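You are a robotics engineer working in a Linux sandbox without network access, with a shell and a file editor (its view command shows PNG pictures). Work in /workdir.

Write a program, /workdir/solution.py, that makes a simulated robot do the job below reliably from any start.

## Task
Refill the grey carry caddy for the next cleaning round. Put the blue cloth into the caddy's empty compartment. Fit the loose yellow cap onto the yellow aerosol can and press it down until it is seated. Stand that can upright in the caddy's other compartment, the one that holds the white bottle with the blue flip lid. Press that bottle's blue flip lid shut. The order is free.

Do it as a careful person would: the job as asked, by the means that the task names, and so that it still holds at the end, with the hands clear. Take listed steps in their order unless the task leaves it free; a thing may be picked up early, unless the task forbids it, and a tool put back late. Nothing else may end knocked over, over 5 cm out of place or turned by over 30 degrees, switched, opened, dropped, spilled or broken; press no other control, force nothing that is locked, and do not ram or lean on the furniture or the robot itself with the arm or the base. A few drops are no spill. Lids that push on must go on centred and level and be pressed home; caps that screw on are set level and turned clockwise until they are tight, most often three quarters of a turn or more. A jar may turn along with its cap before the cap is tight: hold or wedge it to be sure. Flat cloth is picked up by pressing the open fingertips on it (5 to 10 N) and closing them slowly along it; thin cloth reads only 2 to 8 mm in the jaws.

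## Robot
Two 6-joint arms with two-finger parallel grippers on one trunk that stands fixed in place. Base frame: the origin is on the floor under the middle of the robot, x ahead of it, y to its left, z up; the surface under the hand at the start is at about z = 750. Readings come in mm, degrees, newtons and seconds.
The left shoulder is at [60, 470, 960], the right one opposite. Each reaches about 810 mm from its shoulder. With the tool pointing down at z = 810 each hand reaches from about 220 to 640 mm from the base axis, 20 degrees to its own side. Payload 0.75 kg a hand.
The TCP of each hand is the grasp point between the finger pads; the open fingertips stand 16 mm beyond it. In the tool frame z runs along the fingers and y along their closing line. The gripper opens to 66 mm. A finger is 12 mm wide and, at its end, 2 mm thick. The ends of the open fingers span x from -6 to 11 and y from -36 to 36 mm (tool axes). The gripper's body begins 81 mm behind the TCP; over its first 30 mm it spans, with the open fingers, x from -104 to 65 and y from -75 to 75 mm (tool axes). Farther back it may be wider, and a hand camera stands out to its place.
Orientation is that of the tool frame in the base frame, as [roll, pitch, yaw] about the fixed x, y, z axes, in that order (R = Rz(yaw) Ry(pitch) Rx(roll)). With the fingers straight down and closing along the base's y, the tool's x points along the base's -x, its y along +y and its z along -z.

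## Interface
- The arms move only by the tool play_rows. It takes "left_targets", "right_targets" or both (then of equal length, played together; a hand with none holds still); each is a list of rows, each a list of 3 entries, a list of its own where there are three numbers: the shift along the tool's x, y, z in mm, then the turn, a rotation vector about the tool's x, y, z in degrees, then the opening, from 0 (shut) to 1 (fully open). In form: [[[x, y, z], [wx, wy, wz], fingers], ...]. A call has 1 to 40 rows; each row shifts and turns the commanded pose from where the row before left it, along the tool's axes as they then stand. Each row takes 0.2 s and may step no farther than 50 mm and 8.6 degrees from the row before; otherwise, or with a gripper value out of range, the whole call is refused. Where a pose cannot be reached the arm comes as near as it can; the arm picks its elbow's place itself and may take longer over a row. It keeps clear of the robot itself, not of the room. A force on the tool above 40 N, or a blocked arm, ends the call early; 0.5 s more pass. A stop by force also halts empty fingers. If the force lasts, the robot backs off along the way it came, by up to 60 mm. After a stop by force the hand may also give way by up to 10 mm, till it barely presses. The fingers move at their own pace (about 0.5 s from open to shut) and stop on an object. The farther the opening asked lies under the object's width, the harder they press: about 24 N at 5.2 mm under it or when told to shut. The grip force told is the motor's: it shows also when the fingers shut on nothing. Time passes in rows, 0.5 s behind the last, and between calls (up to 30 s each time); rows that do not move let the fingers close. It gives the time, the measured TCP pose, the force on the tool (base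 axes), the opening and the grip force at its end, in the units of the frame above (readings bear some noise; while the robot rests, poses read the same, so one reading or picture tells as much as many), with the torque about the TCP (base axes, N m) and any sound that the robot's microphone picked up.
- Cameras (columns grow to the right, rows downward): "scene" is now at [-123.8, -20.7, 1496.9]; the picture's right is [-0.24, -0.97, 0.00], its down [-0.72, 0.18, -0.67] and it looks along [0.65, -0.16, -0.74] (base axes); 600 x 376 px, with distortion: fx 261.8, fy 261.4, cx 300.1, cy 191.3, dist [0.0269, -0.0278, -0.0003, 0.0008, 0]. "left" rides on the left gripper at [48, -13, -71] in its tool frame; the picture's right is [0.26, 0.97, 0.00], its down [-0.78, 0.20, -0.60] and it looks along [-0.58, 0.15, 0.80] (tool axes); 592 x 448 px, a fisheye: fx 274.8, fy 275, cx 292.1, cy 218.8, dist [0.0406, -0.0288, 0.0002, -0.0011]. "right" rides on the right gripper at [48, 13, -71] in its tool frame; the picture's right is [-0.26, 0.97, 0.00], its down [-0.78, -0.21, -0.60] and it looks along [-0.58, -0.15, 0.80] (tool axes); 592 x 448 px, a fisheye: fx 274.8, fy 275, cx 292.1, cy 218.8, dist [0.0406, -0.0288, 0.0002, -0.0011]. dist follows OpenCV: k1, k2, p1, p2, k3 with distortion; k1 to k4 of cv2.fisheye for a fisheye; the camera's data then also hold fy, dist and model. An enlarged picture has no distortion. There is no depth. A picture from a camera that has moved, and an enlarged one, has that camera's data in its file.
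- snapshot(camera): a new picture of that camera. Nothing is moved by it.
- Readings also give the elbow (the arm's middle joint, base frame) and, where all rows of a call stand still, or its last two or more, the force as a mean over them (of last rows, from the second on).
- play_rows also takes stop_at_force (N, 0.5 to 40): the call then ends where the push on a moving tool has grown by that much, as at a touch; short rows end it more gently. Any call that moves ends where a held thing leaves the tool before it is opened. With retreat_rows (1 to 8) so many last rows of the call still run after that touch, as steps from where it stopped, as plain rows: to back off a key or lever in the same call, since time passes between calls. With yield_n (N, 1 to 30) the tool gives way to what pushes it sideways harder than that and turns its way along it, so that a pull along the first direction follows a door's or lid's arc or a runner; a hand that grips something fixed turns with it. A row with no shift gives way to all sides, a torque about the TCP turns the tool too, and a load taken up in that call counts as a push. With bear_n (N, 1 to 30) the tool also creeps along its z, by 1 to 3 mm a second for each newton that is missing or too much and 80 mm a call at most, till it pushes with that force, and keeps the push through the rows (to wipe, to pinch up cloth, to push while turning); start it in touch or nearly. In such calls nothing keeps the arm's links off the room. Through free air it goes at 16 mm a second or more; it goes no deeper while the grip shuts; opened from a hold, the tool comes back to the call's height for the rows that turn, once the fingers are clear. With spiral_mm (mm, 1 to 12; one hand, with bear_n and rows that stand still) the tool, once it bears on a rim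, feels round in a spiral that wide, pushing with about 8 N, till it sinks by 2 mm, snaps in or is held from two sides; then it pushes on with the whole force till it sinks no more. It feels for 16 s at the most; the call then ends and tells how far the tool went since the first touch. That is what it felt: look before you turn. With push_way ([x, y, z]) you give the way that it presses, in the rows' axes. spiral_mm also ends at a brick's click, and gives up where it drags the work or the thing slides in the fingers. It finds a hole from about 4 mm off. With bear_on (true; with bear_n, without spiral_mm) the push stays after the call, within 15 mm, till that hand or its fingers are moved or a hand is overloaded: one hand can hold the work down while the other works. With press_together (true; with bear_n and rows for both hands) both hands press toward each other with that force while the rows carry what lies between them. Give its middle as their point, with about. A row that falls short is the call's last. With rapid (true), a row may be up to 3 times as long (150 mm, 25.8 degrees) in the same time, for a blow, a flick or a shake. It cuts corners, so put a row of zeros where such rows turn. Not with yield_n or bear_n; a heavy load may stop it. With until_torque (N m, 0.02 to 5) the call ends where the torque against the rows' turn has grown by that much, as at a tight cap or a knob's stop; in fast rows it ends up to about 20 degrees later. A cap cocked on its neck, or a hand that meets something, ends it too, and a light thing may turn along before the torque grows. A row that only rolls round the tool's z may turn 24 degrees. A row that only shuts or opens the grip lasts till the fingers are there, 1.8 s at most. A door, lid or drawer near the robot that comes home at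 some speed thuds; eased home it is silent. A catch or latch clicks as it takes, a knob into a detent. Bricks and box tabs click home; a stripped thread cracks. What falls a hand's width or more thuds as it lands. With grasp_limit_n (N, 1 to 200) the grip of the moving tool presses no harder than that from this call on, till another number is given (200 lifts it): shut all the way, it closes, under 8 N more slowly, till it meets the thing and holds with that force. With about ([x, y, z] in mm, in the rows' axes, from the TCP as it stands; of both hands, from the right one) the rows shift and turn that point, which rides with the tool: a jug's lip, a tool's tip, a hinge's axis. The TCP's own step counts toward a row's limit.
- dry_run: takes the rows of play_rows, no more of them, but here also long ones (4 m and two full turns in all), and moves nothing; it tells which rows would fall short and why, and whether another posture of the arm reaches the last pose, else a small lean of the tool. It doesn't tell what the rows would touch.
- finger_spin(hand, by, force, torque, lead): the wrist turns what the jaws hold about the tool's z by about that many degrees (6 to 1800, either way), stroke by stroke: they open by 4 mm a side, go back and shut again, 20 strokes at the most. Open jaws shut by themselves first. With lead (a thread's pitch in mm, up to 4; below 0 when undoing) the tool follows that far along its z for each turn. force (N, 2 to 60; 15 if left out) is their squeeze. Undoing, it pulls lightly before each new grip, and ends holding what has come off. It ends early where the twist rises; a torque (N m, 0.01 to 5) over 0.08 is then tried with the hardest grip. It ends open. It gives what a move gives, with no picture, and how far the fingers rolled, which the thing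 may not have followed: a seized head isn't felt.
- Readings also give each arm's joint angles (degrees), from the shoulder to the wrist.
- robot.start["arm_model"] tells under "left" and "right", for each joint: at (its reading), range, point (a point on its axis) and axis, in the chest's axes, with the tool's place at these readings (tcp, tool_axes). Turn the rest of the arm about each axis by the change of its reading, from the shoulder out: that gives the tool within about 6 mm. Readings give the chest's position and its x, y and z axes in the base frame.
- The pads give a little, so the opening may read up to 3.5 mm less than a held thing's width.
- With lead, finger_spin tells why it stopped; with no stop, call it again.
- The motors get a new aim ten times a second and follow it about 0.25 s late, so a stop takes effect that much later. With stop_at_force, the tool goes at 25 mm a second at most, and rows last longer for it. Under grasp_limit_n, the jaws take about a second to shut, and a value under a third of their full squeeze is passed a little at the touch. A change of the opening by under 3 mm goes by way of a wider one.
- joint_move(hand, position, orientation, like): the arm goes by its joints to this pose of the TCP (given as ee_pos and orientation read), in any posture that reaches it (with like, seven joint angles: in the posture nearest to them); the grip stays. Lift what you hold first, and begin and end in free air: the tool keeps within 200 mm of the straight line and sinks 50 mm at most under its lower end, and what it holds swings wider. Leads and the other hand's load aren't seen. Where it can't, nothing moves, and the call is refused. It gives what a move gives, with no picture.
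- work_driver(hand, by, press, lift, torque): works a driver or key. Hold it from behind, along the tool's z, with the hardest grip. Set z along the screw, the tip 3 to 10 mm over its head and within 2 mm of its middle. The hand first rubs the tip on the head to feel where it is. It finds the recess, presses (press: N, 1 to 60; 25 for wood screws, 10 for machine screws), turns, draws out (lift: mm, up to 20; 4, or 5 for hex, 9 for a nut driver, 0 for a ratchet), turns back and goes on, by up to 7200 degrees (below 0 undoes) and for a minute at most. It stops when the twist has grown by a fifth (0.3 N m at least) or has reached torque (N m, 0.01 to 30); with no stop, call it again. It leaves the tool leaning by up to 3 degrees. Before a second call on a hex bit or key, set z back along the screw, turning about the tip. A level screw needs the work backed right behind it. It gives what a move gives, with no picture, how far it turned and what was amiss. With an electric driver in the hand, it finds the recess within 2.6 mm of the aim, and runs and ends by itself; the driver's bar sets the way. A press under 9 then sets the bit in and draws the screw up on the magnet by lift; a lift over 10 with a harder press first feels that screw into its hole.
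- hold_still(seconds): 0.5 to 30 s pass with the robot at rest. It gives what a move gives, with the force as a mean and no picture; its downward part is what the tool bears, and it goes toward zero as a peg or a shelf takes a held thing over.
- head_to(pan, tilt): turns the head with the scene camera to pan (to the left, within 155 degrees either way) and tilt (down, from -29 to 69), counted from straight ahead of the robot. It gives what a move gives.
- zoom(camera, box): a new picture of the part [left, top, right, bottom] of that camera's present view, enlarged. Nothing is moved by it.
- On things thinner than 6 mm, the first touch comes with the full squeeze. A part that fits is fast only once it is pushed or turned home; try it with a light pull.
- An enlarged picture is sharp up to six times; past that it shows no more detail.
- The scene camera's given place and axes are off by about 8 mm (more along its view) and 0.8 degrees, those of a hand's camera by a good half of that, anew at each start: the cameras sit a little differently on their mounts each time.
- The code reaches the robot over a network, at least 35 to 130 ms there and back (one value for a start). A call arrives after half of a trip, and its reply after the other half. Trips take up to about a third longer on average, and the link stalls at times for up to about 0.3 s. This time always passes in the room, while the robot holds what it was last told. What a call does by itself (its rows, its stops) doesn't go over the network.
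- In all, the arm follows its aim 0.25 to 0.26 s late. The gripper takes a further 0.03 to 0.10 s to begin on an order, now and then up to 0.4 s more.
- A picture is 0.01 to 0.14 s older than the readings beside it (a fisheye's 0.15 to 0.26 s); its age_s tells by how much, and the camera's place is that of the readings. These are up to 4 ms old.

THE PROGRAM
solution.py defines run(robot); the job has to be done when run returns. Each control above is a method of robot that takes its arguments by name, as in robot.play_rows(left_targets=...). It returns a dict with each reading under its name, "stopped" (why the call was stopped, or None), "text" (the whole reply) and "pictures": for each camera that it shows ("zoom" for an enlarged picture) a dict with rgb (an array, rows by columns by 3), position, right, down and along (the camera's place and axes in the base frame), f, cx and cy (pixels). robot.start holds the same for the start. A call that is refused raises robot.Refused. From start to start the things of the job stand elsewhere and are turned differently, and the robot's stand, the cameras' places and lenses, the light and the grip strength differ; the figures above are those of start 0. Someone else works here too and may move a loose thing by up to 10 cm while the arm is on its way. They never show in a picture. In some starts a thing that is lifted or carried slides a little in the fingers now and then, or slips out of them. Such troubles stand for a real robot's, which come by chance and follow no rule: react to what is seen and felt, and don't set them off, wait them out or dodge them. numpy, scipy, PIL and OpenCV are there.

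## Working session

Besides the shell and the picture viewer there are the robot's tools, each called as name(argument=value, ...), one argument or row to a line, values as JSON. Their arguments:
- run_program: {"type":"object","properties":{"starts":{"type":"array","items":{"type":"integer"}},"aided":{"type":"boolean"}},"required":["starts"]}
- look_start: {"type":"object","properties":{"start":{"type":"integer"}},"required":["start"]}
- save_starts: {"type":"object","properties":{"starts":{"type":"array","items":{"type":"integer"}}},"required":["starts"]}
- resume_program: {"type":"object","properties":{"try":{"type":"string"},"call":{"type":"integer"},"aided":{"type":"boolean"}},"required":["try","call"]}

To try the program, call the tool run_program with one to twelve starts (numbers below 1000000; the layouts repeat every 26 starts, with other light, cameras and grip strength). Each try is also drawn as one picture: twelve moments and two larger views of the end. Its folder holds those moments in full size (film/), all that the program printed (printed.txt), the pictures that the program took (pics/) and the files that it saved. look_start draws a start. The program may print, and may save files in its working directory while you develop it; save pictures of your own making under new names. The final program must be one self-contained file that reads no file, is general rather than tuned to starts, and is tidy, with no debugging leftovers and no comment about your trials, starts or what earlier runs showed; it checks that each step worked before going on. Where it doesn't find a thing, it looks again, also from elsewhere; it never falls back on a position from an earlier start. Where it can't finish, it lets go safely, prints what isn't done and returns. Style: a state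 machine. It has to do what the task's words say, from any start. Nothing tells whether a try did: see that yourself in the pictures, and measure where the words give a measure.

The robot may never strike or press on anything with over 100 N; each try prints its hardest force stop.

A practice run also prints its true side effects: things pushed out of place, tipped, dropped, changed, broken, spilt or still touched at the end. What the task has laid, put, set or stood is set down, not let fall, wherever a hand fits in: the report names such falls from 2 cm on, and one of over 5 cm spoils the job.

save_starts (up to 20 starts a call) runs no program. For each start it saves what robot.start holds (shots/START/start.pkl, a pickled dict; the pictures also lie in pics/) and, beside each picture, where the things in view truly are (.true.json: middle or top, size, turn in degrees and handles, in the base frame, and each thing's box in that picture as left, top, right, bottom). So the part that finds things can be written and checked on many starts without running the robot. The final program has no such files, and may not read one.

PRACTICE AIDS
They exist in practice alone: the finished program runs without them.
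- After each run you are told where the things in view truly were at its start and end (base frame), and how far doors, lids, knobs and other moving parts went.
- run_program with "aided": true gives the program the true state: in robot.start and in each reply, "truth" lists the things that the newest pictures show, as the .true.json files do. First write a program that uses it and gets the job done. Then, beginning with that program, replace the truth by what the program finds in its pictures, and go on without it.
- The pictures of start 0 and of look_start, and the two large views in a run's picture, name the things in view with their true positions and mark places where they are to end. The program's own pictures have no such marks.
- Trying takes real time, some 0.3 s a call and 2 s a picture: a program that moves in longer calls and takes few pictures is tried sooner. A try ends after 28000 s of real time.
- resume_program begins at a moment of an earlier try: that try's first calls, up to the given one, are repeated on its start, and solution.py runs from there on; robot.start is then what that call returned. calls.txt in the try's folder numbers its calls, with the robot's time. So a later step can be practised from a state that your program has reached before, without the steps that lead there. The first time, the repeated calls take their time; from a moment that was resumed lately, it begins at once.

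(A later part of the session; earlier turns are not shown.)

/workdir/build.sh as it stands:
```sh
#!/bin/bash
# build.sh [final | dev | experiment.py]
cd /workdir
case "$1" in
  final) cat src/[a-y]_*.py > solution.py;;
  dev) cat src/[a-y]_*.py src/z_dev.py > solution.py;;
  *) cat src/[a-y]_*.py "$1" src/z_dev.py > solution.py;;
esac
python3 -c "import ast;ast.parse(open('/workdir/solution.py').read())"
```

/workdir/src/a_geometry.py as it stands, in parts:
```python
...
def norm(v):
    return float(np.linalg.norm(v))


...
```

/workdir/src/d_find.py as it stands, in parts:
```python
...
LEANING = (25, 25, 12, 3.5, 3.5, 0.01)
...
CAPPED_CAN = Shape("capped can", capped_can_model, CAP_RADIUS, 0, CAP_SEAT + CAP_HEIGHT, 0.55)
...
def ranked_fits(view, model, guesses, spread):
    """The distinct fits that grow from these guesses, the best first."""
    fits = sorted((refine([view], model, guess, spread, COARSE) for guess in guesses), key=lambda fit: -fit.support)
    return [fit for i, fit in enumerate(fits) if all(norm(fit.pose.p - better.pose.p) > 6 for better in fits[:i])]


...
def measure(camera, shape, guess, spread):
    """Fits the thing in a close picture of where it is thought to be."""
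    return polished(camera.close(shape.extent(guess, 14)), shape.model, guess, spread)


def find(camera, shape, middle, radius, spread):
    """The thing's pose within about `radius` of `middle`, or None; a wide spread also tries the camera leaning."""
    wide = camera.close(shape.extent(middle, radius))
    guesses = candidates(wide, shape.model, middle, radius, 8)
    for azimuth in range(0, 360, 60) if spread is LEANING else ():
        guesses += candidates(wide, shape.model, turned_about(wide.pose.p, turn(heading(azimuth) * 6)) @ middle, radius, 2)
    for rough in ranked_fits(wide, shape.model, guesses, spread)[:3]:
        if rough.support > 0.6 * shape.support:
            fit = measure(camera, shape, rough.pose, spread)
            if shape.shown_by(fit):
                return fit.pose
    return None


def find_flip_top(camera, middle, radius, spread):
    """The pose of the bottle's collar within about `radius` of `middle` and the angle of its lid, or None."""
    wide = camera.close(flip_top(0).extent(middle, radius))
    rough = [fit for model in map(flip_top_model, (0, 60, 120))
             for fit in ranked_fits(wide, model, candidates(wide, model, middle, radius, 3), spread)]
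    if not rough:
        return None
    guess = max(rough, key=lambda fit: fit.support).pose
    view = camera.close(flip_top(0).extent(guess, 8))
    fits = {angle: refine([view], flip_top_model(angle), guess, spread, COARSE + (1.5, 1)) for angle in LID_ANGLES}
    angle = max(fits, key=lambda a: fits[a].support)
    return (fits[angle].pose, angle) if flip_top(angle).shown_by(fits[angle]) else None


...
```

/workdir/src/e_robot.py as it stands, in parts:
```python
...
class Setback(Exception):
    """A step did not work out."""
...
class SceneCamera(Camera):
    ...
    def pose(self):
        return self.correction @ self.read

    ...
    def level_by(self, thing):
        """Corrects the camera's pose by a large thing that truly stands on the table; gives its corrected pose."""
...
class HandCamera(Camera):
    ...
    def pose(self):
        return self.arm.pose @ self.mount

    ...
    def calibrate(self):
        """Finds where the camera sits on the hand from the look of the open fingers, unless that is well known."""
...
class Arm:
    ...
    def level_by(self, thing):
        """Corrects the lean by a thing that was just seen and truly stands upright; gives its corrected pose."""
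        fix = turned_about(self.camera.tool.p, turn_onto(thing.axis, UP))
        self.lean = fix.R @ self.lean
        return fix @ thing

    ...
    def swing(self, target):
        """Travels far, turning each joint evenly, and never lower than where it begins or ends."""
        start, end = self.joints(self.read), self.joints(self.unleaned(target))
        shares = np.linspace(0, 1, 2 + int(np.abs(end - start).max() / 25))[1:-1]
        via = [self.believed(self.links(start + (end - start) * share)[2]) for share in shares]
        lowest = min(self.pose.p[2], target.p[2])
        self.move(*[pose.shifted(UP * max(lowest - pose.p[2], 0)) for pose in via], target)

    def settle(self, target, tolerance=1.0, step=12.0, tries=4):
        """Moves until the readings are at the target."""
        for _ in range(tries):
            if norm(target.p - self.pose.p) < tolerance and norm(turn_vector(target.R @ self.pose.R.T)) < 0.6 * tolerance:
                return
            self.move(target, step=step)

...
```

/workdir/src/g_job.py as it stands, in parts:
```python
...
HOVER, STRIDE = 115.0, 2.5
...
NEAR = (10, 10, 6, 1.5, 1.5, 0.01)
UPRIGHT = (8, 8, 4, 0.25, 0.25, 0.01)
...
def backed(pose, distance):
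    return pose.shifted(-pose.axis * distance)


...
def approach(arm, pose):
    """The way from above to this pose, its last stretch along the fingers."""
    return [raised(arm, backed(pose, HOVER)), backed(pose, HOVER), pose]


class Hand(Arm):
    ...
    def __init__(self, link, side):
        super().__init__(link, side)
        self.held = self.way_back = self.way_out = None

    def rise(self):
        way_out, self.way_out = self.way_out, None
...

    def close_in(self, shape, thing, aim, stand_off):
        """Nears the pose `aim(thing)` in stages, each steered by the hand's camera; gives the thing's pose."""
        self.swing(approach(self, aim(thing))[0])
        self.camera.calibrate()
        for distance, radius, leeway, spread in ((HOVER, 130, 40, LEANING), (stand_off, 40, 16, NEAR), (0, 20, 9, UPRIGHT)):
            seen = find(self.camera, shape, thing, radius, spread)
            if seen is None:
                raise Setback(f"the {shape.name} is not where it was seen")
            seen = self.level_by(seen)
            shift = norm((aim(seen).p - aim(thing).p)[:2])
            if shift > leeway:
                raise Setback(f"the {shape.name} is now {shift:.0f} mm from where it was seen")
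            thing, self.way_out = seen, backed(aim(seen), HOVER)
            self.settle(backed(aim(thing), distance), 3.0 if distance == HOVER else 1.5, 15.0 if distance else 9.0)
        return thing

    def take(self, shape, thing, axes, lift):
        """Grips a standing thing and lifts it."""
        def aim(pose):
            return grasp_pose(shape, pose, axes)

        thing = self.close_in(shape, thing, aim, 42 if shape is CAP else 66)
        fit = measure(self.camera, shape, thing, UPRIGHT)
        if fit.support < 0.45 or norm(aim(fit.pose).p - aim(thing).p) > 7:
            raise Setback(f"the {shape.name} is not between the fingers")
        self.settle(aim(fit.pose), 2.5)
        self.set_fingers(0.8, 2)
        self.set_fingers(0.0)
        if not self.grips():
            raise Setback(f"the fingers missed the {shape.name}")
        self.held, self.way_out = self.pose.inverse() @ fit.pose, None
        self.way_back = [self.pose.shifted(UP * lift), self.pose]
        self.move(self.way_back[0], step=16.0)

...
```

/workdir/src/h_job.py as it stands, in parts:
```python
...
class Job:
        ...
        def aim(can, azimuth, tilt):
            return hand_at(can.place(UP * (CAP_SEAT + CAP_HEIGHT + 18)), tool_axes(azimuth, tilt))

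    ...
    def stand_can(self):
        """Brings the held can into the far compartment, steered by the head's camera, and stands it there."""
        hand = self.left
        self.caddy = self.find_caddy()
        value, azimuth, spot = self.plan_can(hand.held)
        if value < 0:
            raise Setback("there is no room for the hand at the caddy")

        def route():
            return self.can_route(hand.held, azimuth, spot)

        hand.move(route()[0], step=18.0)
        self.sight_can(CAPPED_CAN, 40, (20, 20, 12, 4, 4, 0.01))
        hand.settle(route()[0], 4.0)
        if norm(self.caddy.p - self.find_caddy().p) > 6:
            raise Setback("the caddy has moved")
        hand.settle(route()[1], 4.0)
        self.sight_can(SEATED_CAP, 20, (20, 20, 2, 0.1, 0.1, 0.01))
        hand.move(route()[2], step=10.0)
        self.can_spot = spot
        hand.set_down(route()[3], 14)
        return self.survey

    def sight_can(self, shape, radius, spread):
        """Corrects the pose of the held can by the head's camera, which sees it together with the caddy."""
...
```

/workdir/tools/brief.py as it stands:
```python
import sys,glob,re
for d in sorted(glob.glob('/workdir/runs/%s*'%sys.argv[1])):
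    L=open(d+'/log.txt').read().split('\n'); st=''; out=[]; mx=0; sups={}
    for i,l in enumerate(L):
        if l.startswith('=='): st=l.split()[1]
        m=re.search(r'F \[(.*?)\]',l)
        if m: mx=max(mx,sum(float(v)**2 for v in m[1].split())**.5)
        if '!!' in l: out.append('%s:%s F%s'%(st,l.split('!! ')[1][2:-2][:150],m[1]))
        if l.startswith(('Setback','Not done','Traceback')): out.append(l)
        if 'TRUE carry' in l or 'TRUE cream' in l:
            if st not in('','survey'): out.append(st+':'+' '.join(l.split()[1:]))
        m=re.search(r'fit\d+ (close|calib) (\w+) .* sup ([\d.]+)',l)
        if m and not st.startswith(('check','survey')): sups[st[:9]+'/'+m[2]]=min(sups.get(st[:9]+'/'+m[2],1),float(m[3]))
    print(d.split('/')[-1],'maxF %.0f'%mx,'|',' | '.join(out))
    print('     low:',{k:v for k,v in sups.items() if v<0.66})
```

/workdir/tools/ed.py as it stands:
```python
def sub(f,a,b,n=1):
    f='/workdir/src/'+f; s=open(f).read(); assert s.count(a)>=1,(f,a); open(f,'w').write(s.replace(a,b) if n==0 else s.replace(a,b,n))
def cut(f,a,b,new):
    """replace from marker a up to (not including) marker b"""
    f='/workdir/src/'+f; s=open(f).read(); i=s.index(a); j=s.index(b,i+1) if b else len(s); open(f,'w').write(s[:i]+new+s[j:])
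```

```bash
cd /workdir && python3 - <<'E'
import sys; sys.path.insert(0,'tools')
from ed import *
cut('d_find.py','    for rough in ranked_fits(wide, shape.model, guesses, spread)[:3]','def find_flip_top','''    fits = []
    for rough in ranked_fits(wide, shape.model, guesses, spread)[:3]:
        if rough.support > 0.6 * shape.support and all(fit.support < shape.support + 0.2 for fit in fits):
            fits += filter(shape.shown_by, [measure(camera, shape, rough.pose, spread)])
    return max(fits, key=lambda fit: fit.support).pose if fits else None


''')
sub('g_job.py','''        self.held = self.way_back = self.way_out = None

    def rise''','''        self.held = self.way_back = self.way_out = self.sighted = None

    def rise''')
cut('g_job.py','    def close_in','    def take','''    def close_in(self, shape, thing, aim, stand_off):
        """Nears the pose `aim(thing)` in stages, each steered by the hand's camera; gives the thing's pose."""
        self.swing(approach(self, aim(thing))[0])
        self.camera.calibrate()
        for distance, radius, leeway, spread in ((HOVER, 130, 35, LEANING), (stand_off, 40, 16, NEAR), (0, 20, 9, UPRIGHT)):
            seen = find(self.camera, shape, thing, radius, spread)
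            if seen is None:
                raise Setback(f"the {shape.name} is not where it was seen")
            seen = self.level_by(seen)
            shift = norm((aim(seen).p - aim(thing).p)[:2])
            if distance == HOVER:
                sighted, self.sighted = self.sighted, seen
                if sighted is not None and norm((seen.p - sighted.p)[:2]) < 20:
                    leeway *= 2
            if shift > leeway:
                raise Setback(f"the {shape.name} is now {shift:.0f} mm from where it was seen")
            thing, self.way_out = seen, backed(aim(seen), HOVER)
            self.settle(backed(aim(thing), distance), 3.0 if distance == HOVER else 1.5, 15.0 if distance else 9.0)
        return thing

''')
sub('h_job.py','self.sight_can(CAPPED_CAN, 40, (20, 20, 12, 4, 4, 0.01))','self.sight_can(CAPPED_CAN, 40, (20, 20, 12, 4, 0.1, 0.01))')
E
./build.sh dev
```

```text
(no output)
```

run_program(
  starts=[45,46,43,48,49,50,51,52,53,54,55,56],
  aided=true,
)

```text
start 45: the program ran to its end; ended at 212 s after 163 calls; force stops 0; side effects: none; picture: runs/022_start45/film.png
truly, at the start (base frame, mm): cleaning cloth middle [370.0, -452.0, 753.0], its own corners [[232.0, -332.0, 753.0], [249.0, -588.0, 753.0], [507.0, -572.0, 754.0], [490.0, -315.0, 755.0]], 100% lying open; caddy top [381.0, -90.0, 755.0], turned -90.0 degrees; furniture polish can middle [271.0, 298.0, 847.0], turned 70.0 degrees; cream cleaner flip lid middle [532.0, -201.0, 977.0], turned to 120.0 degrees (shut 0.0, open 150.0); cream cleaner middle [498.0, -200.0, 857.0], turned -90.0 degrees; carry caddy middle [440.0, -90.0, 856.0], turned -90.0 degrees; lid middle [420.0, 270.0, 776.0], turned -90.0 degrees
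truly, at the end (base frame, mm): cleaning cloth middle [372.0, -139.0, 786.0], its own corners [[357.0, -201.0, 757.0], [419.0, -141.0, 757.0], [415.0, -144.0, 759.0], [322.0, -79.0, 853.0]], 20% lying open; furniture polish can middle [511.0, 27.0, 852.0], turned 85.0 degrees; cream cleaner flip lid middle [498.0, -201.0, 965.0], turned to -0.0 degrees (shut 0.0, open 150.0)
truly, parts that move: cream cleaner flip lid turns from 0 (shut) to 150 (open) degrees: 120 at the start, -0 to 120 on the way, -0 at the end; spray bottle trigger turns from 0 (shut) to 20 (open) degrees: -0 at the start, -0 to -0 on the way, -0 at the end

start 46: the program ran to its end; ended at 207 s after 154 calls; force stops 0; side effects: none; picture: runs/022_start46/film.png
truly, at the start (base frame, mm): cleaning cloth middle [370.0, -452.0, 753.0], its own corners [[233.0, -332.0, 753.0], [250.0, -588.0, 753.0], [507.0, -572.0, 754.0], [490.0, -315.0, 755.0]], 100% lying open; caddy top [381.0, -90.0, 755.0], turned -90.0 degrees; furniture polish can middle [245.0, 117.0, 847.0], turned 95.0 degrees; cream cleaner flip lid middle [532.0, -201.0, 977.0], turned to 120.0 degrees (shut 0.0, open 150.0); cream cleaner middle [498.0, -200.0, 857.0], turned -90.0 degrees; carry caddy middle [440.0, -90.0, 856.0], turned -90.0 degrees; lid middle [420.0, 270.0, 776.0], turned -90.0 degrees
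truly, at the end (base frame, mm): cleaning cloth middle [375.0, -129.0, 785.0], its own corners [[344.0, -186.0, 757.0], [402.0, -182.0, 757.0], [388.0, -123.0, 757.0], [323.0, -54.0, 835.0]], 20% lying open; furniture polish can middle [506.0, 29.0, 852.0], turned 97.0 degrees; cream cleaner flip lid middle [498.0, -201.0, 965.0], turned to -0.0 degrees (shut 0.0, open 150.0)
truly, parts that move: cream cleaner flip lid turns from 0 (shut) to 150 (open) degrees: 120 at the start, -0 to 120 on the way, -0 at the end; spray bottle trigger turns from 0 (shut) to 20 (open) degrees: -0 at the start, -0 to -0 on the way, -0 at the end

start 43: the program ran to its end; ended at 221 s after 178 calls; force stops 0; side effects: none; picture: runs/022_start43/film.png
truly, at the start (base frame, mm): cleaning cloth middle [320.0, -452.0, 753.0], its own corners [[182.0, -332.0, 753.0], [199.0, -588.0, 753.0], [457.0, -572.0, 754.0], [440.0, -315.0, 755.0]], 100% lying open; caddy top [331.0, -90.0, 755.0], turned -90.0 degrees; furniture polish can middle [254.0, 321.0, 847.0], turned 113.0 degrees; cream cleaner flip lid middle [482.0, -201.0, 977.0], turned to 120.0 degrees (shut 0.0, open 150.0); cream cleaner middle [448.0, -200.0, 857.0], turned -90.0 degrees; carry caddy middle [390.0, -90.0, 856.0], turned -90.0 degrees; lid middle [370.0, 270.0, 776.0], turned -90.0 degrees; spare bin bag middle [508.0, 125.0, 761.0]
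truly, at the end (base frame, mm): cleaning cloth middle [325.0, -100.0, 783.0], its own corners [[309.0, -145.0, 757.0], [348.0, -166.0, 757.0], [381.0, -39.0, 758.0], [312.0, -37.0, 760.0]], 20% lying open; caddy top [331.0, -90.0, 755.0], turned -90.0 degrees; furniture polish can middle [460.0, 25.0, 852.0], turned 109.0 degrees; cream cleaner flip lid middle [448.0, -201.0, 964.0], turned to -0.0 degrees (shut 0.0, open 150.0)
truly, parts that move: cream cleaner flip lid turns from 0 (shut) to 150 (open) degrees: 120 at the start, -0 to 120 on the way, -0 at the end; spray bottle trigger turns from 0 (shut) to 20 (open) degrees: -0 at the start, -0 to -0 on the way, -0 at the end
Setback in pick_cap: the cap is now 60 mm from where it was seen.

start 48: the program ran to its end; ended at 202 s after 151 calls; force stops 0; side effects: none; picture: runs/022_start48/film.png
truly, at the start (base frame, mm): cleaning cloth middle [320.0, -402.0, 753.0], its own corners [[182.0, -282.0, 753.0], [199.0, -538.0, 753.0], [457.0, -522.0, 754.0], [440.0, -265.0, 755.0]], 100% lying open; caddy top [332.0, -40.0, 755.0], turned -90.0 degrees; furniture polish can middle [384.0, 242.0, 847.0], turned -12.0 degrees; cream cleaner flip lid middle [482.0, -151.0, 977.0], turned to 120.0 degrees (shut 0.0, open 150.0); cream cleaner middle [448.0, -151.0, 857.0], turned -90.0 degrees; carry caddy middle [390.0, -40.0, 856.0], turned -90.0 degrees; lid middle [370.0, 320.0, 776.0], turned -90.0 degrees
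truly, at the end (base frame, mm): cleaning cloth middle [326.0, -70.0, 791.0], its own corners [[280.0, -41.0, 767.0], [356.0, -85.0, 762.0], [361.0, -106.0, 757.0], [312.0, 10.0, 760.0]], 18% lying open; caddy top [332.0, -40.0, 754.0], turned -90.0 degrees; furniture polish can middle [464.0, 76.0, 852.0], turned -54.0 degrees; cream cleaner flip lid middle [448.0, -151.0, 964.0], turned to -0.0 degrees (shut 0.0, open 150.0)
truly, parts that move: cream cleaner flip lid turns from 0 (shut) to 150 (open) degrees: 120 at the start, -0 to 120 on the way, -0 at the end; spray bottle trigger turns from 0 (shut) to 20 (open) degrees: -0 at the start, -0 to -0 on the way, -0 at the end

start 49: the program ran to its end; ended at 253 s after 183 calls; force stops 0; side effects: none; picture: runs/022_start49/film.png
truly, at the start (base frame, mm): cleaning cloth middle [370.0, -402.0, 753.0], its own corners [[232.0, -282.0, 753.0], [249.0, -538.0, 753.0], [507.0, -522.0, 754.0], [490.0, -265.0, 755.0]], 100% lying open; caddy top [381.0, -40.0, 755.0], turned -90.0 degrees; furniture polish can middle [246.0, 210.0, 847.0], turned -27.0 degrees; cream cleaner flip lid middle [532.0, -151.0, 977.0], turned to 120.0 degrees (shut 0.0, open 150.0); cream cleaner middle [498.0, -150.0, 857.0], turned -90.0 degrees; carry caddy middle [440.0, -40.0, 856.0], turned -90.0 degrees; lid middle [420.0, 320.0, 776.0], turned -90.0 degrees
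truly, at the end (base frame, mm): cleaning cloth middle [381.0, -107.0, 789.0], its own corners [[329.0, -150.0, 775.0], [406.0, -141.0, 761.0], [414.0, -113.0, 760.0], [376.0, -45.0, 763.0]], 18% lying open; furniture polish can middle [506.0, 75.0, 852.0], turned -24.0 degrees; cream cleaner flip lid middle [498.0, -151.0, 964.0], turned to -0.0 degrees (shut 0.0, open 150.0)
truly, parts that move: cream cleaner flip lid turns from 0 (shut) to 150 (open) degrees: 120 at the start, -0 to 120 on the way, -0 at the end; spray bottle trigger turns from 0 (shut) to 20 (open) degrees: -0 at the start, -0 to -0 on the way, -0 at the end
Setback in pick_can: the left arm was stopped: stopped in row 10 (left hand): the held thing left the tool; the commanded pose is now the measured one.

start 50: the program ran to its end; ended at 204 s after 152 calls; force stops 0; side effects: none; picture: runs/022_start50/film.png
truly, at the start (base frame, mm): cleaning cloth middle [370.0, -502.0, 753.0], its own corners [[233.0, -382.0, 753.0], [250.0, -638.0, 753.0], [507.0, -622.0, 754.0], [490.0, -365.0, 755.0]], 100% lying open; caddy top [381.0, -140.0, 755.0], turned -90.0 degrees; furniture polish can middle [248.0, 105.0, 847.0], turned 25.0 degrees; cream cleaner flip lid middle [532.0, -251.0, 977.0], turned to 120.0 degrees (shut 0.0, open 150.0); cream cleaner middle [498.0, -250.0, 857.0], turned -90.0 degrees; carry caddy middle [440.0, -140.0, 856.0], turned -90.0 degrees
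truly, at the end (base frame, mm): cleaning cloth middle [379.0, -139.0, 786.0], its own corners [[391.0, -128.0, 757.0], [416.0, -150.0, 759.0], [431.0, -130.0, 757.0], [331.0, -144.0, 757.0]], 21% lying open; caddy top [382.0, -140.0, 755.0], turned -90.0 degrees; furniture polish can middle [510.0, -25.0, 852.0], turned 34.0 degrees; cream cleaner flip lid middle [498.0, -251.0, 965.0], turned to -0.0 degrees (shut 0.0, open 150.0)
truly, parts that move: cream cleaner flip lid turns from 0 (shut) to 150 (open) degrees: 120 at the start, -0 to 120 on the way, -0 at the end; spray bottle trigger turns from 0 (shut) to 20 (open) degrees: -0 at the start, -0 to -0 on the way, -0 at the end

start 51: the program ran to its end; ended at 212 s after 160 calls; force stops 0; side effects: none; picture: runs/022_start51/film.png
truly, at the start (base frame, mm): cleaning cloth middle [320.0, -502.0, 753.0], its own corners [[183.0, -382.0, 753.0], [200.0, -638.0, 753.0], [457.0, -622.0, 754.0], [440.0, -365.0, 755.0]], 100% lying open; caddy top [331.0, -140.0, 755.0], turned -90.0 degrees; furniture polish can middle [231.0, 268.0, 847.0], turned -179.0 degrees; caddy top [448.0, -139.0, 755.0], turned -90.0 degrees; cream cleaner flip lid middle [482.0, -251.0, 977.0], turned to 120.0 degrees (shut 0.0, open 150.0); cream cleaner middle [448.0, -250.0, 857.0], turned -90.0 degrees; carry caddy middle [390.0, -140.0, 856.0], turned -90.0 degrees
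truly, at the end (base frame, mm): cleaning cloth middle [326.0, -140.0, 785.0], its own corners [[322.0, -141.0, 757.0], [356.0, -175.0, 757.0], [379.0, -138.0, 816.0], [339.0, -98.0, 757.0]], 20% lying open; caddy top [332.0, -140.0, 754.0], turned -90.0 degrees; furniture polish can middle [464.0, -27.0, 852.0], turned -171.0 degrees; cream cleaner flip lid middle [448.0, -251.0, 964.0], turned to -0.0 degrees (shut 0.0, open 150.0); cream cleaner middle [449.0, -251.0, 857.0], turned -90.0 degrees
truly, parts that move: cream cleaner flip lid turns from 0 (shut) to 150 (open) degrees: 120 at the start, -0 to 120 on the way, -0 at the end; spray bottle trigger turns from 0 (shut) to 20 (open) degrees: -0 at the start, -0 to -0 on the way, -0 at the end

start 52: the program ran to its end; ended at 216 s after 166 calls; force stops 0; side effects: none; picture: runs/022_start52/film.png
truly, at the start (base frame, mm): cleaning cloth middle [320.0, -452.0, 753.0], its own corners [[182.0, -332.0, 753.0], [199.0, -588.0, 753.0], [457.0, -572.0, 754.0], [440.0, -315.0, 755.0]], 100% lying open; caddy top [332.0, -90.0, 755.0], turned -90.0 degrees; furniture polish can middle [360.0, 166.0, 847.0], turned 116.0 degrees; cream cleaner flip lid middle [482.0, -201.0, 977.0], turned to 120.0 degrees (shut 0.0, open 150.0); cream cleaner middle [448.0, -201.0, 857.0], turned -90.0 degrees; carry caddy middle [390.0, -90.0, 856.0], turned -90.0 degrees; lid middle [370.0, 270.0, 776.0], turned -90.0 degrees
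truly, at the end (base frame, mm): cleaning cloth middle [329.0, -99.0, 786.0], its own corners [[294.0, -155.0, 757.0], [352.0, -187.0, 757.0], [334.0, -15.0, 759.0], [315.0, -22.0, 761.0]], 24% lying open; caddy top [332.0, -90.0, 755.0], turned -90.0 degrees; furniture polish can middle [464.0, 25.0, 852.0], turned 98.0 degrees; cream cleaner flip lid middle [448.0, -201.0, 965.0], turned to -0.0 degrees (shut 0.0, open 150.0)
truly, parts that move: cream cleaner flip lid turns from 0 (shut) to 150 (open) degrees: 120 at the start, -0 to 120 on the way, -0 at the end; spray bottle trigger turns from 0 (shut) to 20 (open) degrees: -0 at the start, -0 to -0 on the way, -0 at the end

start 53: the program ran to its end; ended at 203 s after 155 calls; force stops 0; side effects: none; picture: runs/022_start53/film.png
truly, at the start (base frame, mm): cleaning cloth middle [320.0, -502.0, 753.0], its own corners [[183.0, -382.0, 753.0], [200.0, -638.0, 753.0], [457.0, -622.0, 754.0], [440.0, -365.0, 755.0]], 100% lying open; caddy top [331.0, -140.0, 755.0], turned -90.0 degrees; furniture polish can middle [338.0, 102.0, 847.0], turned 39.0 degrees; caddy top [448.0, -139.0, 755.0], turned -90.0 degrees; cream cleaner flip lid middle [482.0, -251.0, 977.0], turned to 120.0 degrees (shut 0.0, open 150.0); cream cleaner middle [448.0, -250.0, 857.0], turned -90.0 degrees; carry caddy middle [390.0, -140.0, 856.0], turned -90.0 degrees
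truly, at the end (base frame, mm): cleaning cloth middle [321.0, -154.0, 790.0], its own corners [[309.0, -214.0, 757.0], [343.0, -162.0, 758.0], [343.0, -156.0, 758.0], [317.0, -92.0, 763.0]], 21% lying open; caddy top [332.0, -140.0, 754.0], turned -90.0 degrees; furniture polish can middle [454.0, -25.0, 852.0], turned 31.0 degrees; caddy top [449.0, -140.0, 754.0], turned -90.0 degrees; cream cleaner flip lid middle [448.0, -251.0, 964.0], turned to -0.0 degrees (shut 0.0, open 150.0); cream cleaner middle [448.0, -250.0, 857.0], turned -90.0 degrees
truly, parts that move: cream cleaner flip lid turns from 0 (shut) to 150 (open) degrees: 120 at the start, -0 to 120 on the way, -0 at the end; spray bottle trigger turns from 0 (shut) to 20 (open) degrees: -0 at the start, -0 to -0 on the way, -0 at the end

start 54: the program ran to its end; ended at 222 s after 163 calls; force stops 0; side effects: none; picture: runs/022_start54/film.png
truly, at the start (base frame, mm): cleaning cloth middle [370.0, -502.0, 753.0], its own corners [[233.0, -382.0, 753.0], [250.0, -638.0, 753.0], [507.0, -622.0, 754.0], [490.0, -365.0, 755.0]], 100% lying open; caddy top [381.0, -140.0, 755.0], turned -90.0 degrees; furniture polish can middle [305.0, 93.0, 847.0], turned 49.0 degrees; cream cleaner flip lid middle [532.0, -251.0, 977.0], turned to 120.0 degrees (shut 0.0, open 150.0); cream cleaner middle [498.0, -250.0, 857.0], turned -90.0 degrees; carry caddy middle [440.0, -140.0, 856.0], turned -90.0 degrees
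truly, at the end (base frame, mm): cleaning cloth middle [376.0, -146.0, 783.0], its own corners [[349.0, -205.0, 757.0], [384.0, -226.0, 757.0], [409.0, -107.0, 757.0], [365.0, -83.0, 762.0]], 22% lying open; caddy top [382.0, -140.0, 754.0], turned -90.0 degrees; furniture polish can middle [511.0, -24.0, 852.0], turned 60.0 degrees; cream cleaner flip lid middle [498.0, -251.0, 964.0], turned to -0.0 degrees (shut 0.0, open 150.0)
truly, parts that move: cream cleaner flip lid turns from 0 (shut) to 150 (open) degrees: 120 at the start, -0 to 120 on the way, -0 at the end; spray bottle trigger turns from 0 (shut) to 20 (open) degrees: -0 at the start, -0 to -0 on the way, -0 at the end

start 55: the program ran to its end; ended at 235 s after 182 calls; force stops 0; side effects: none; picture: runs/022_start55/film.png
truly, at the start (base frame, mm): cleaning cloth middle [370.0, -502.0, 753.0], its own corners [[232.0, -382.0, 753.0], [249.0, -638.0, 753.0], [507.0, -622.0, 754.0], [490.0, -365.0, 755.0]], 100% lying open; caddy top [381.0, -140.0, 755.0], turned -90.0 degrees; furniture polish can middle [226.0, 166.0, 847.0], turned 71.0 degrees; cream cleaner flip lid middle [532.0, -251.0, 977.0], turned to 120.0 degrees (shut 0.0, open 150.0); cream cleaner middle [498.0, -250.0, 857.0], turned -90.0 degrees; carry caddy middle [440.0, -140.0, 856.0], turned -90.0 degrees
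truly, at the end (base frame, mm): cleaning cloth middle [370.0, -144.0, 786.0], its own corners [[372.0, -198.0, 757.0], [404.0, -177.0, 757.0], [426.0, -167.0, 757.0], [332.0, -133.0, 757.0]], 22% lying open; caddy top [379.0, -141.0, 754.0], turned -89.0 degrees; furniture polish can middle [504.0, -27.0, 852.0], turned 89.0 degrees; cream cleaner flip lid middle [497.0, -251.0, 964.0], turned to -0.0 degrees (shut 0.0, open 150.0)
truly, parts that move: cream cleaner flip lid turns from 0 (shut) to 150 (open) degrees: 120 at the start, -0 to 120 on the way, -0 at the end; spray bottle trigger turns from 0 (shut) to 20 (open) degrees: -0 at the start, -0 to -0 on the way, -0 at the end
Setback in stand_can: the left arm was stopped: stopped in row 16 (left hand): the held thing left the tool; the commanded pose is now the measured one.

start 56: the program ran to its end; ended at 306 s after 238 calls; force stops 0; side effects: none; picture: runs/022_start56/film.png
truly, at the start (base frame, mm): cleaning cloth middle [370.0, -502.0, 753.0], its own corners [[232.0, -382.0, 753.0], [249.0, -638.0, 753.0], [507.0, -622.0, 754.0], [490.0, -365.0, 755.0]], 100% lying open; caddy top [381.0, -140.0, 755.0], turned -90.0 degrees; furniture polish can middle [275.0, 162.0, 847.0], turned -24.0 degrees; cream cleaner flip lid middle [532.0, -251.0, 977.0], turned to 120.0 degrees (shut 0.0, open 150.0); cream cleaner middle [498.0, -250.0, 857.0], turned -90.0 degrees; carry caddy middle [440.0, -140.0, 856.0], turned -90.0 degrees
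truly, at the end (base frame, mm): cleaning cloth middle [373.0, -138.0, 784.0], its own corners [[341.0, -232.0, 757.0], [402.0, -203.0, 758.0], [385.0, -179.0, 760.0], [324.0, -37.0, 835.0]], 22% lying open; caddy top [382.0, -140.0, 755.0], turned -90.0 degrees; furniture polish can middle [515.0, -20.0, 852.0], turned -17.0 degrees; caddy top [499.0, -140.0, 755.0], turned -90.0 degrees; cream cleaner flip lid middle [498.0, -251.0, 965.0], turned to -0.0 degrees (shut 0.0, open 150.0)
truly, parts that move: cream cleaner flip lid turns from 0 (shut) to 150 (open) degrees: 120 at the start, -0 to 120 on the way, -0 at the end; spray bottle trigger turns from 0 (shut) to 20 (open) degrees: -0 at the start, -0 to -0 on the way, -0 at the end
Setback in pick_cap: the cap is now 48 mm from where it was seen.
Setback in fit_cap: the can is not under the cap.
```

```bash
cd /workdir; python3 tools/brief.py 022 | cut -c1-420; echo; grep -B14 -A30 "^Setback" runs/022_start49/log.txt | grep -v "plan_can\|flip_top" | cut -c1-210
```

```text
022_start43 maxF 22 | shut_lid:cream cleaner [ 448. -200. 857.] tilt 0 | shut_lid:heard: click F9 1 5 | Setback in pick_cap: the cap is now 60 mm from where it was seen. | fit_cap:heard: snap F 0  0 22
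     low: {'pick_cap/fingers': 0.56, 'pick_cap/cap': 0.6, 'pick_can/capped_can': 0.38, 'stand_can/capped_can': 0.47, 'stand_can/seated_cap': 0.62}
022_start45 maxF 26 | shut_lid:cream cleaner [ 498. -200. 857.] tilt 0 | shut_lid:heard: click F 4 -1  7 | fit_cap:heard: snap F 2 -2 11
     low: {'pick_cap/fingers': 0.56, 'pick_can/capped_can': 0.49, 'stand_can/capped_can': 0.42}
022_start46 maxF 29 | shut_lid:cream cleaner [ 498. -200. 857.] tilt 0 | shut_lid:carry caddy [440. -90. 856.] tilt 0 | shut_lid:heard: click F6 0 5 | fit_cap:heard: snap F 1  0 16
     low: {'pick_cap/fingers': 0.57, 'pick_can/capped_can': 0.58}
022_start48 maxF 28 | shut_lid:heard: click F7 3 5 | fit_cap:heard: snap F 4 -2 17
     low: {'stand_can/capped_can': 0.58, 'stand_can/seated_cap': 0.62}
022_start49 maxF 27 | shut_lid:cream cleaner [ 498. -150. 857.] tilt 0 | shut_lid:heard: click F6 1 4 | fit_cap:heard: snap F-1  0 16 | pick_can:stopped in row 10 (left hand): the held thing left the tool; the commanded pose is now the measured one F2 2 7 | Setback in pick_can: the left arm was stopped: stopped in row 10 (left hand): the held thing left the tool; the commanded pose is now the measured one.
     low: {'pick_can/capped_can': 0.49, 'stand_can/capped_can': 0.29}
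022_start50 maxF 25 | shut_lid:cream cleaner [ 498. -250. 857.] tilt 0 | shut_lid:carry caddy [ 440. -140. 856.] tilt 0 | shut_lid:heard: click F11  0  3 | fit_cap:heard: snap F 2 -2 16
     low: {'pick_cap/fingers': 0.57, 'pick_can/capped_can': 0.6, 'stand_can/capped_can': 0.43, 'stand_can/seated_cap': 0.64}
022_start51 maxF 25 | shut_lid:carry caddy [ 390. -140. 856.] tilt 0 | shut_lid:heard: click F9 1 4 | fit_cap:heard: snap F 0 -1 16
     low: {'pick_cap/cap': 0.63, 'pick_can/capped_can': 0.6, 'stand_can/capped_can': 0.41, 'stand_can/seated_cap': 0.6}
022_start52 maxF 26 | shut_lid:cream cleaner [ 448. -201. 857.] tilt 0 | shut_lid:heard: click F4 0 7 | fit_cap:heard: snap F 6 -7 18
     low: {'pick_can/capped_can': 0.49, 'stand_can/capped_can': 0.63}
022_start53 maxF 27 | shut_lid:carry caddy [ 390. -140. 856.] tilt 0 | shut_lid:heard: click F8 0 2 | fit_cap:heard: snap F 5 -7 16
     low: {'pick_can/capped_can': 0.44}
022_start54 maxF 28 | shut_lid:cream cleaner [ 498. -250. 857.] tilt 0 | shut_lid:carry caddy [ 440. -140. 856.] tilt 0 | shut_lid:heard: click F10  0  2 | fit_cap:heard: snap F 6 -8 16
     low: {'pick_cap/fingers': 0.61, 'pick_can/capped_can': 0.54, 'stand_can/capped_can': 0.4}
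022_start55 maxF 29 | shut_lid:cream cleaner [ 498. -250. 857.] tilt 0 | shut_lid:carry caddy [ 440. -140. 856.] tilt 0 | shut_lid:heard: click F 7 -1  4 | stow_cloth:carry caddy [ 437. -141. 856.] tilt 0 | fit_cap:heard: snap F 4 -7 19 | stand_can:stopped in row 16 (left hand): the held thing left the tool; the commanded pose is now the measured one F18 -8 -1 | Setback in stand_can: the left arm was stopped: stopped
     low: {'pick_can/capped_can': 0.41, 'stand_can/capped_can': 0.48}
022_start56 maxF 24 | shut_lid:cream cleaner [ 498. -250. 857.] tilt 0 | shut_lid:carry caddy [ 440. -140. 856.] tilt 0 | shut_lid:heard: click F 4 -1  5 | Setback in pick_cap: the cap is now 48 mm from where it was seen. | Setback in fit_cap: the can is not under the cap. | fit_cap:heard: snap F 2 -4 16
     low: {'pick_cap/cap': 0.63, 'pick_can/capped_can': 0.49, 'stand_can/capped_can': 0.4}

   #113 168s l6 [264.8, 310.0, 953.4] [-177   63   82] F [2 0 7] g 65.9  
      fit50 wide capped_can [245.7 208.4 747.7] tilt [ 0.6  0.1 -0. ] sup 0.87 vis 0.80 moved [0. 0. 0.]
      fit51 close capped_can [245.9 209.2 747.8] tilt [ 0.7  0.  -0. ] sup 0.80 vis 0.79 moved [0.2 0.8 0.1]
   #116 170s l5 [259.1, 266.3, 933.7] [-177   62   83] F [2 1 7] g 65.9  
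   #117 171s l2 [258.0, 267.7, 930.9] [-176   62   84] F [ 2 -2  6] g 65.9  
      fit52 wide capped_can [245.3 207.3 748.2] tilt [-0.  0. -0.] sup 0.88 vis 0.78 moved [0. 0. 0.]
      fit53 close capped_can [245.4 207.2 748.2] tilt [-0.1  0.  -0. ] sup 0.80 vis 0.78 moved [ 0.  -0.1 -0. ]
   #120 174s l9 [247.5, 209.2, 901.5] [-177   62   83] F [-8  5  4] g 65.9  
      fit54 close capped_can [244.9 208.7 748.1] tilt [-0.1 -0.1 -0. ] sup 0.49 vis 0.72 moved [-0.5  1.4  0.1]
   #122 176s l2 [246.9, 212.9, 900.2] [-176   62   83] F [11 -4 -8] g 65.9  
   #123 178s l2 [246.4, 213.3, 900.5] [-176   62   83] F [ 9 -1 -2] g 56.6  
   #124 179s l1 [246.4, 213.3, 900.6] [-176   62   83] F [ 2 -2 -3] g 56.6  
         TRUE lid [248. 207. 940.] tilt 0
   #125 182s l10 [247.6, 215.0, 1037.7] [-178   62   82] F [2 2 7] g 0.0  !! ['stopped in row 10 (left hand): the held thing left the tool; the commanded pose is now the measured one']
Setback in pick_can: the left arm was stopped: stopped in row 10 (left hand): the held thing left the tool; the commanded pose is now the measured one.
== recover 182s
   #126 184s l1 [247.6, 215.0, 1037.5] [-178   62   82] F [-3  1  1] g 65.9  
== survey 184s
   #127 189s l22 [279.5, 500.8, 1123.8] [ 180   -3 -180] F [ -9  -3 -12] g 65.9  
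      fit55 close caddy [436.2 -37.3 750.1] tilt [-0.1  0.   0.5] sup 0.75 vis 1.00 moved [-0.1 -0.   0.1]
== check_lid 189s
   -> None {'caddy': array([436.2, -37.3, 750. ]), 'top': array([ 495. , -147. ,  961.1]), 'can': array([244.5, 212.4, 750. ]), 'cap': array([414.7, 322.9, 750. ])} 0
== check_cloth 189s
      cloth in 881 out 0  
   -> None {'caddy': array([436.2, -37.3, 750. ]), 'top': array([ 495. , -147. ,  961.1]), 'can': array([244.5, 212.4, 750. ]), 'cap': array([414.7, 322.9, 750. ])} 0
== check_can 189s
      fit59 wide capped_can [244.2 209.4 748.6] tilt [-0.  -0.3  0. ] sup 0.66 vis 1.00 moved [0. 0. 0.]
      fit60 close capped_can [245.  209.9 747.6] tilt [-0.  -0.1  0. ] sup 0.71 vis 1.00 moved [ 0.8  0.5 -1.1]
      fit61 close seated_cap [241.4 207.4 751.4] tilt [-0.2  0.   0. ] sup 0.75 vis 1.00 moved [-3.6 -2.5  3.8]
   -> pick_can {'caddy': array([436.2, -37.3, 750. ]), 'top': array([ 495. , -147. ,  961.1]), 'can': array([245. , 209.9, 750. ]), 'cap': array([414.7, 322.9, 750. ])} 0
== pick_can 189s
   chose [-100   63] merit 129.3
   #135 198s l23 [263.1, 312.6, 1013.9] [-176   62   83] F [1 2 7] g 65.9  
      fit62 wide capped_can [247.4 201.  749.5] tilt [-1.2 -0.3  0. ] sup 0.79 vis 1.00 moved [0. 0. 0.]
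      fit63 close capped_can [247.6 202.2 748.9] tilt [-0.7 -0.1  0. ] sup 0.98 vis 0.71 moved [ 0.2  1.2 -0.6]
   #138 202s l6 [268.0, 308.1, 953.8] [-178   63   82] F [2 2 8] g 65.9  
```

```bash
cd /workdir && grep -B10 -A32 "^Setback" runs/022_start55/log.txt | grep -v "plan_can\|flip_top" | cut -c1-210; echo ======; grep -B6 -A3 "^Setback" runs/022_start43/log.txt | cut -c1-170; grep "TRUE lid" runs/022_start43/log.txt | head -4;  echo ======; grep "TRUE lid\|TRUE furn\|^==\|^Setb" runs/022_start56/log.txt | head -60
```

```text
   #124 165s l1 [221.5, 166.0, 897.3] [-170   68   69] F [2 2 5] g 55.9  
         TRUE furniture polish can [221. 169. 955.] tilt 2
         TRUE lid [ 224.  168. 1047.] tilt 2
   #125 168s l10 [219.1, 165.4, 1033.4] [-169   68   70] F [  0   0 -14] g 53.8  
== stand_can 168s
      fit58 close caddy [ 427.  -152.6  749.8] tilt [-0.   0.   0.2] sup 0.76 vis 1.00 moved [-0.  -0.  -0.2]
         TRUE furniture polish can [376. 114. 849.] tilt 2
         TRUE lid [375. 118. 941.] tilt 3
   #127 172s l18 [438.7, 96.5, 1034.6] [-170   66   92] F [18 -8 -1] g 0.0  !! ['stopped in row 16 (left hand): the held thing left the tool; the commanded pose is now the measured one']
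Setback in stand_can: the left arm was stopped: stopped in row 16 (left hand): the held thing left the tool; the commanded pose is now the measured one.
== recover 172s
         TRUE furniture polish can [377. 110. 847.] tilt 0
         TRUE lid [377. 110. 940.] tilt 0
   #128 174s l1 [438.2, 96.7, 1034.0] [-170   66   93] F [-4  2  0] g 66.0  
== survey 174s
   #129 179s l22 [274.0, 504.0, 1133.3] [178  -1 180] F [8 2 4] g 66.0  
      fit59 close caddy [ 427.  -152.6  749.9] tilt [-0.   0.   0.2] sup 0.76 vis 1.00 moved [-0.1  0.1 -0.1]
== check_lid 179s
   -> None {'caddy': array([ 427. , -152.6,  750. ]), 'top': array([ 484.3, -262.2,  961.5]), 'can': array([221.7, 156.8, 750. ]), 'cap': array([415.2, 208.6, 750. ])} 0
== check_cloth 179s
      cloth in 786 out 0  
   -> None {'caddy': array([ 427. , -152.6,  750. ]), 'top': array([ 484.3, -262.2,  961.5]), 'can': array([221.7, 156.8, 750. ]), 'cap': array([415.2, 208.6, 750. ])} 0
== check_can 179s
      fit63 wide capped_can [370.6  99.5 750.4] tilt [ 0.2 -0.2  0. ] sup 0.70 vis 1.00 moved [0. 0. 0.]
      fit64 close capped_can [371.6  99.3 750.3] tilt [ 0.1 -0.4  0. ] sup 0.77 vis 1.00 moved [ 1.  -0.2 -0.1]
      fit65 close seated_cap [371.3  99.4 750.4] tilt [ 0.1 -0.4  0. ] sup 0.81 vis 1.00 moved [-0.3  0.1  0.2]
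   -> pick_can {'caddy': array([ 427. , -152.6,  750. ]), 'top': array([ 484.3, -262.2,  961.5]), 'can': array([371.6,  99.3, 750. ]), 'cap': array([415.2, 208.6, 750. ])} 0
== pick_can 179s
   chose [-90  70] merit 98.8
   #137 187s l21 [357.6, 201.0, 1010.7] [-170   66   96] F [2 1 6] g 66.0  
      fit66 wide capped_can [371.8  97.4 748.3] tilt [-3.6  0.4 -0. ] sup 0.66 vis 0.87 moved [0. 0. 0.]
      fit67 close capped_can [372.2 100.3 748.8] tilt [-1.7  0.3  0. ] sup 0.92 vis 0.67 moved [0.4 2.9 0.5]
   #140 192s l7 [373.3, 217.4, 938.9] [-172   68   97] F [ 3 -2  6] g 66.0  
======
   chose [6.8 8. ] merit 53.4
   #58 98s l12 [354.1, 263.2, 1022.6] [ 180    9 -174] F [-9  9 -5] g 66.0  
      fit25 calib fingers [2.5 2.9 0.9] tilt [-0.  -0.1  0. ] sup 0.56 vis 0.96 moved [ 0.5 -0.1  0.9]
      fit26 wide cap [371.6 256.7 752.2] tilt [-1.  -2.6 -0.1] sup 0.86 vis 1.00 moved [0. 0. 0.]
      fit27 close cap [371.4 256.7 753.3] tilt [-1.1 -2.5 -0.1] sup 0.71 vis 1.00 moved [-0.2  0.   1.1]
      fit28 close cap [379.7 263.4 751.1] tilt [  7.3 -11.6   0.6] sup 0.77 vis 1.00 moved [1.5 0.1 1.6]
Setback in pick_cap: the cap is now 60 mm from where it was seen.
== recover 98s
   #64 101s l1 [354.4, 262.6, 1022.9] [ 180    9 -174] F [-8  7 -3] g 66.0  
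== survey 101s
         TRUE lid [370. 270. 776.] tilt 0
         TRUE lid [371. 268. 777.] tilt 0
         TRUE lid [ 374.  272. 1010.] tilt 0
         TRUE lid [ 290.  387. 1012.] tilt 1
======
== survey 0s
         TRUE furniture polish can [275. 162. 847.] tilt 0
== check_lid 6s
== shut_lid 6s
== survey 29s
== check_lid 35s
== check_cloth 35s
== pick_cloth 35s
== stow_cloth 66s
         TRUE lid [420. 220. 776.] tilt 0
== survey 81s
== check_lid 91s
== check_cloth 91s
== check_can 91s
== pick_cap 91s
Setback in pick_cap: the cap is now 48 mm from where it was seen.
== recover 99s
== survey 102s
== check_lid 107s
== check_cloth 107s
== check_can 107s
== pick_cap 107s
         TRUE lid [ 416.  215. 1009.] tilt 2
== fit_cap 132s
         TRUE lid [ 318.  207. 1015.] tilt 2
         TRUE lid [271. 165. 983.] tilt 3
Setback in fit_cap: the can is not under the cap.
== recover 142s
         TRUE lid [ 419.  218. 1014.] tilt 1
         TRUE lid [420. 221. 801.] tilt 2
         TRUE lid [418. 221. 797.] tilt 1
         TRUE lid [419. 220. 794.] tilt 1
         TRUE lid [419. 220. 790.] tilt 1
         TRUE lid [419. 220. 787.] tilt 1
         TRUE lid [419. 220. 784.] tilt 2
         TRUE lid [419. 220. 781.] tilt 2
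         TRUE lid [420. 220. 777.] tilt 2
         TRUE lid [422. 219. 776.] tilt 1
== survey 170s
== check_lid 179s
== check_cloth 179s
== check_can 179s
== pick_cap 179s
         TRUE lid [420. 218. 776.] tilt 0
         TRUE lid [ 417.  213. 1009.] tilt 2
== fit_cap 208s
         TRUE lid [ 319.  206. 1013.] tilt 2
         TRUE lid [273. 166. 983.] tilt 2
         TRUE lid [271. 165. 982.] tilt 3
         TRUE lid [276. 162. 955.] tilt 1
         TRUE lid [279. 162. 955.] tilt 1
         TRUE lid [278. 160. 951.] tilt 0
         TRUE lid [277. 162. 948.] tilt 0
         TRUE lid [275. 161. 950.] tilt 0
         TRUE lid [277. 162. 948.] tilt 0
         TRUE lid [276. 163. 946.] tilt 0
         TRUE lid [277. 163. 943.] tilt 0
         TRUE lid [277. 162. 941.] tilt 1
         TRUE furniture polish can [277. 162. 848.] tilt 0
== survey 237s
```

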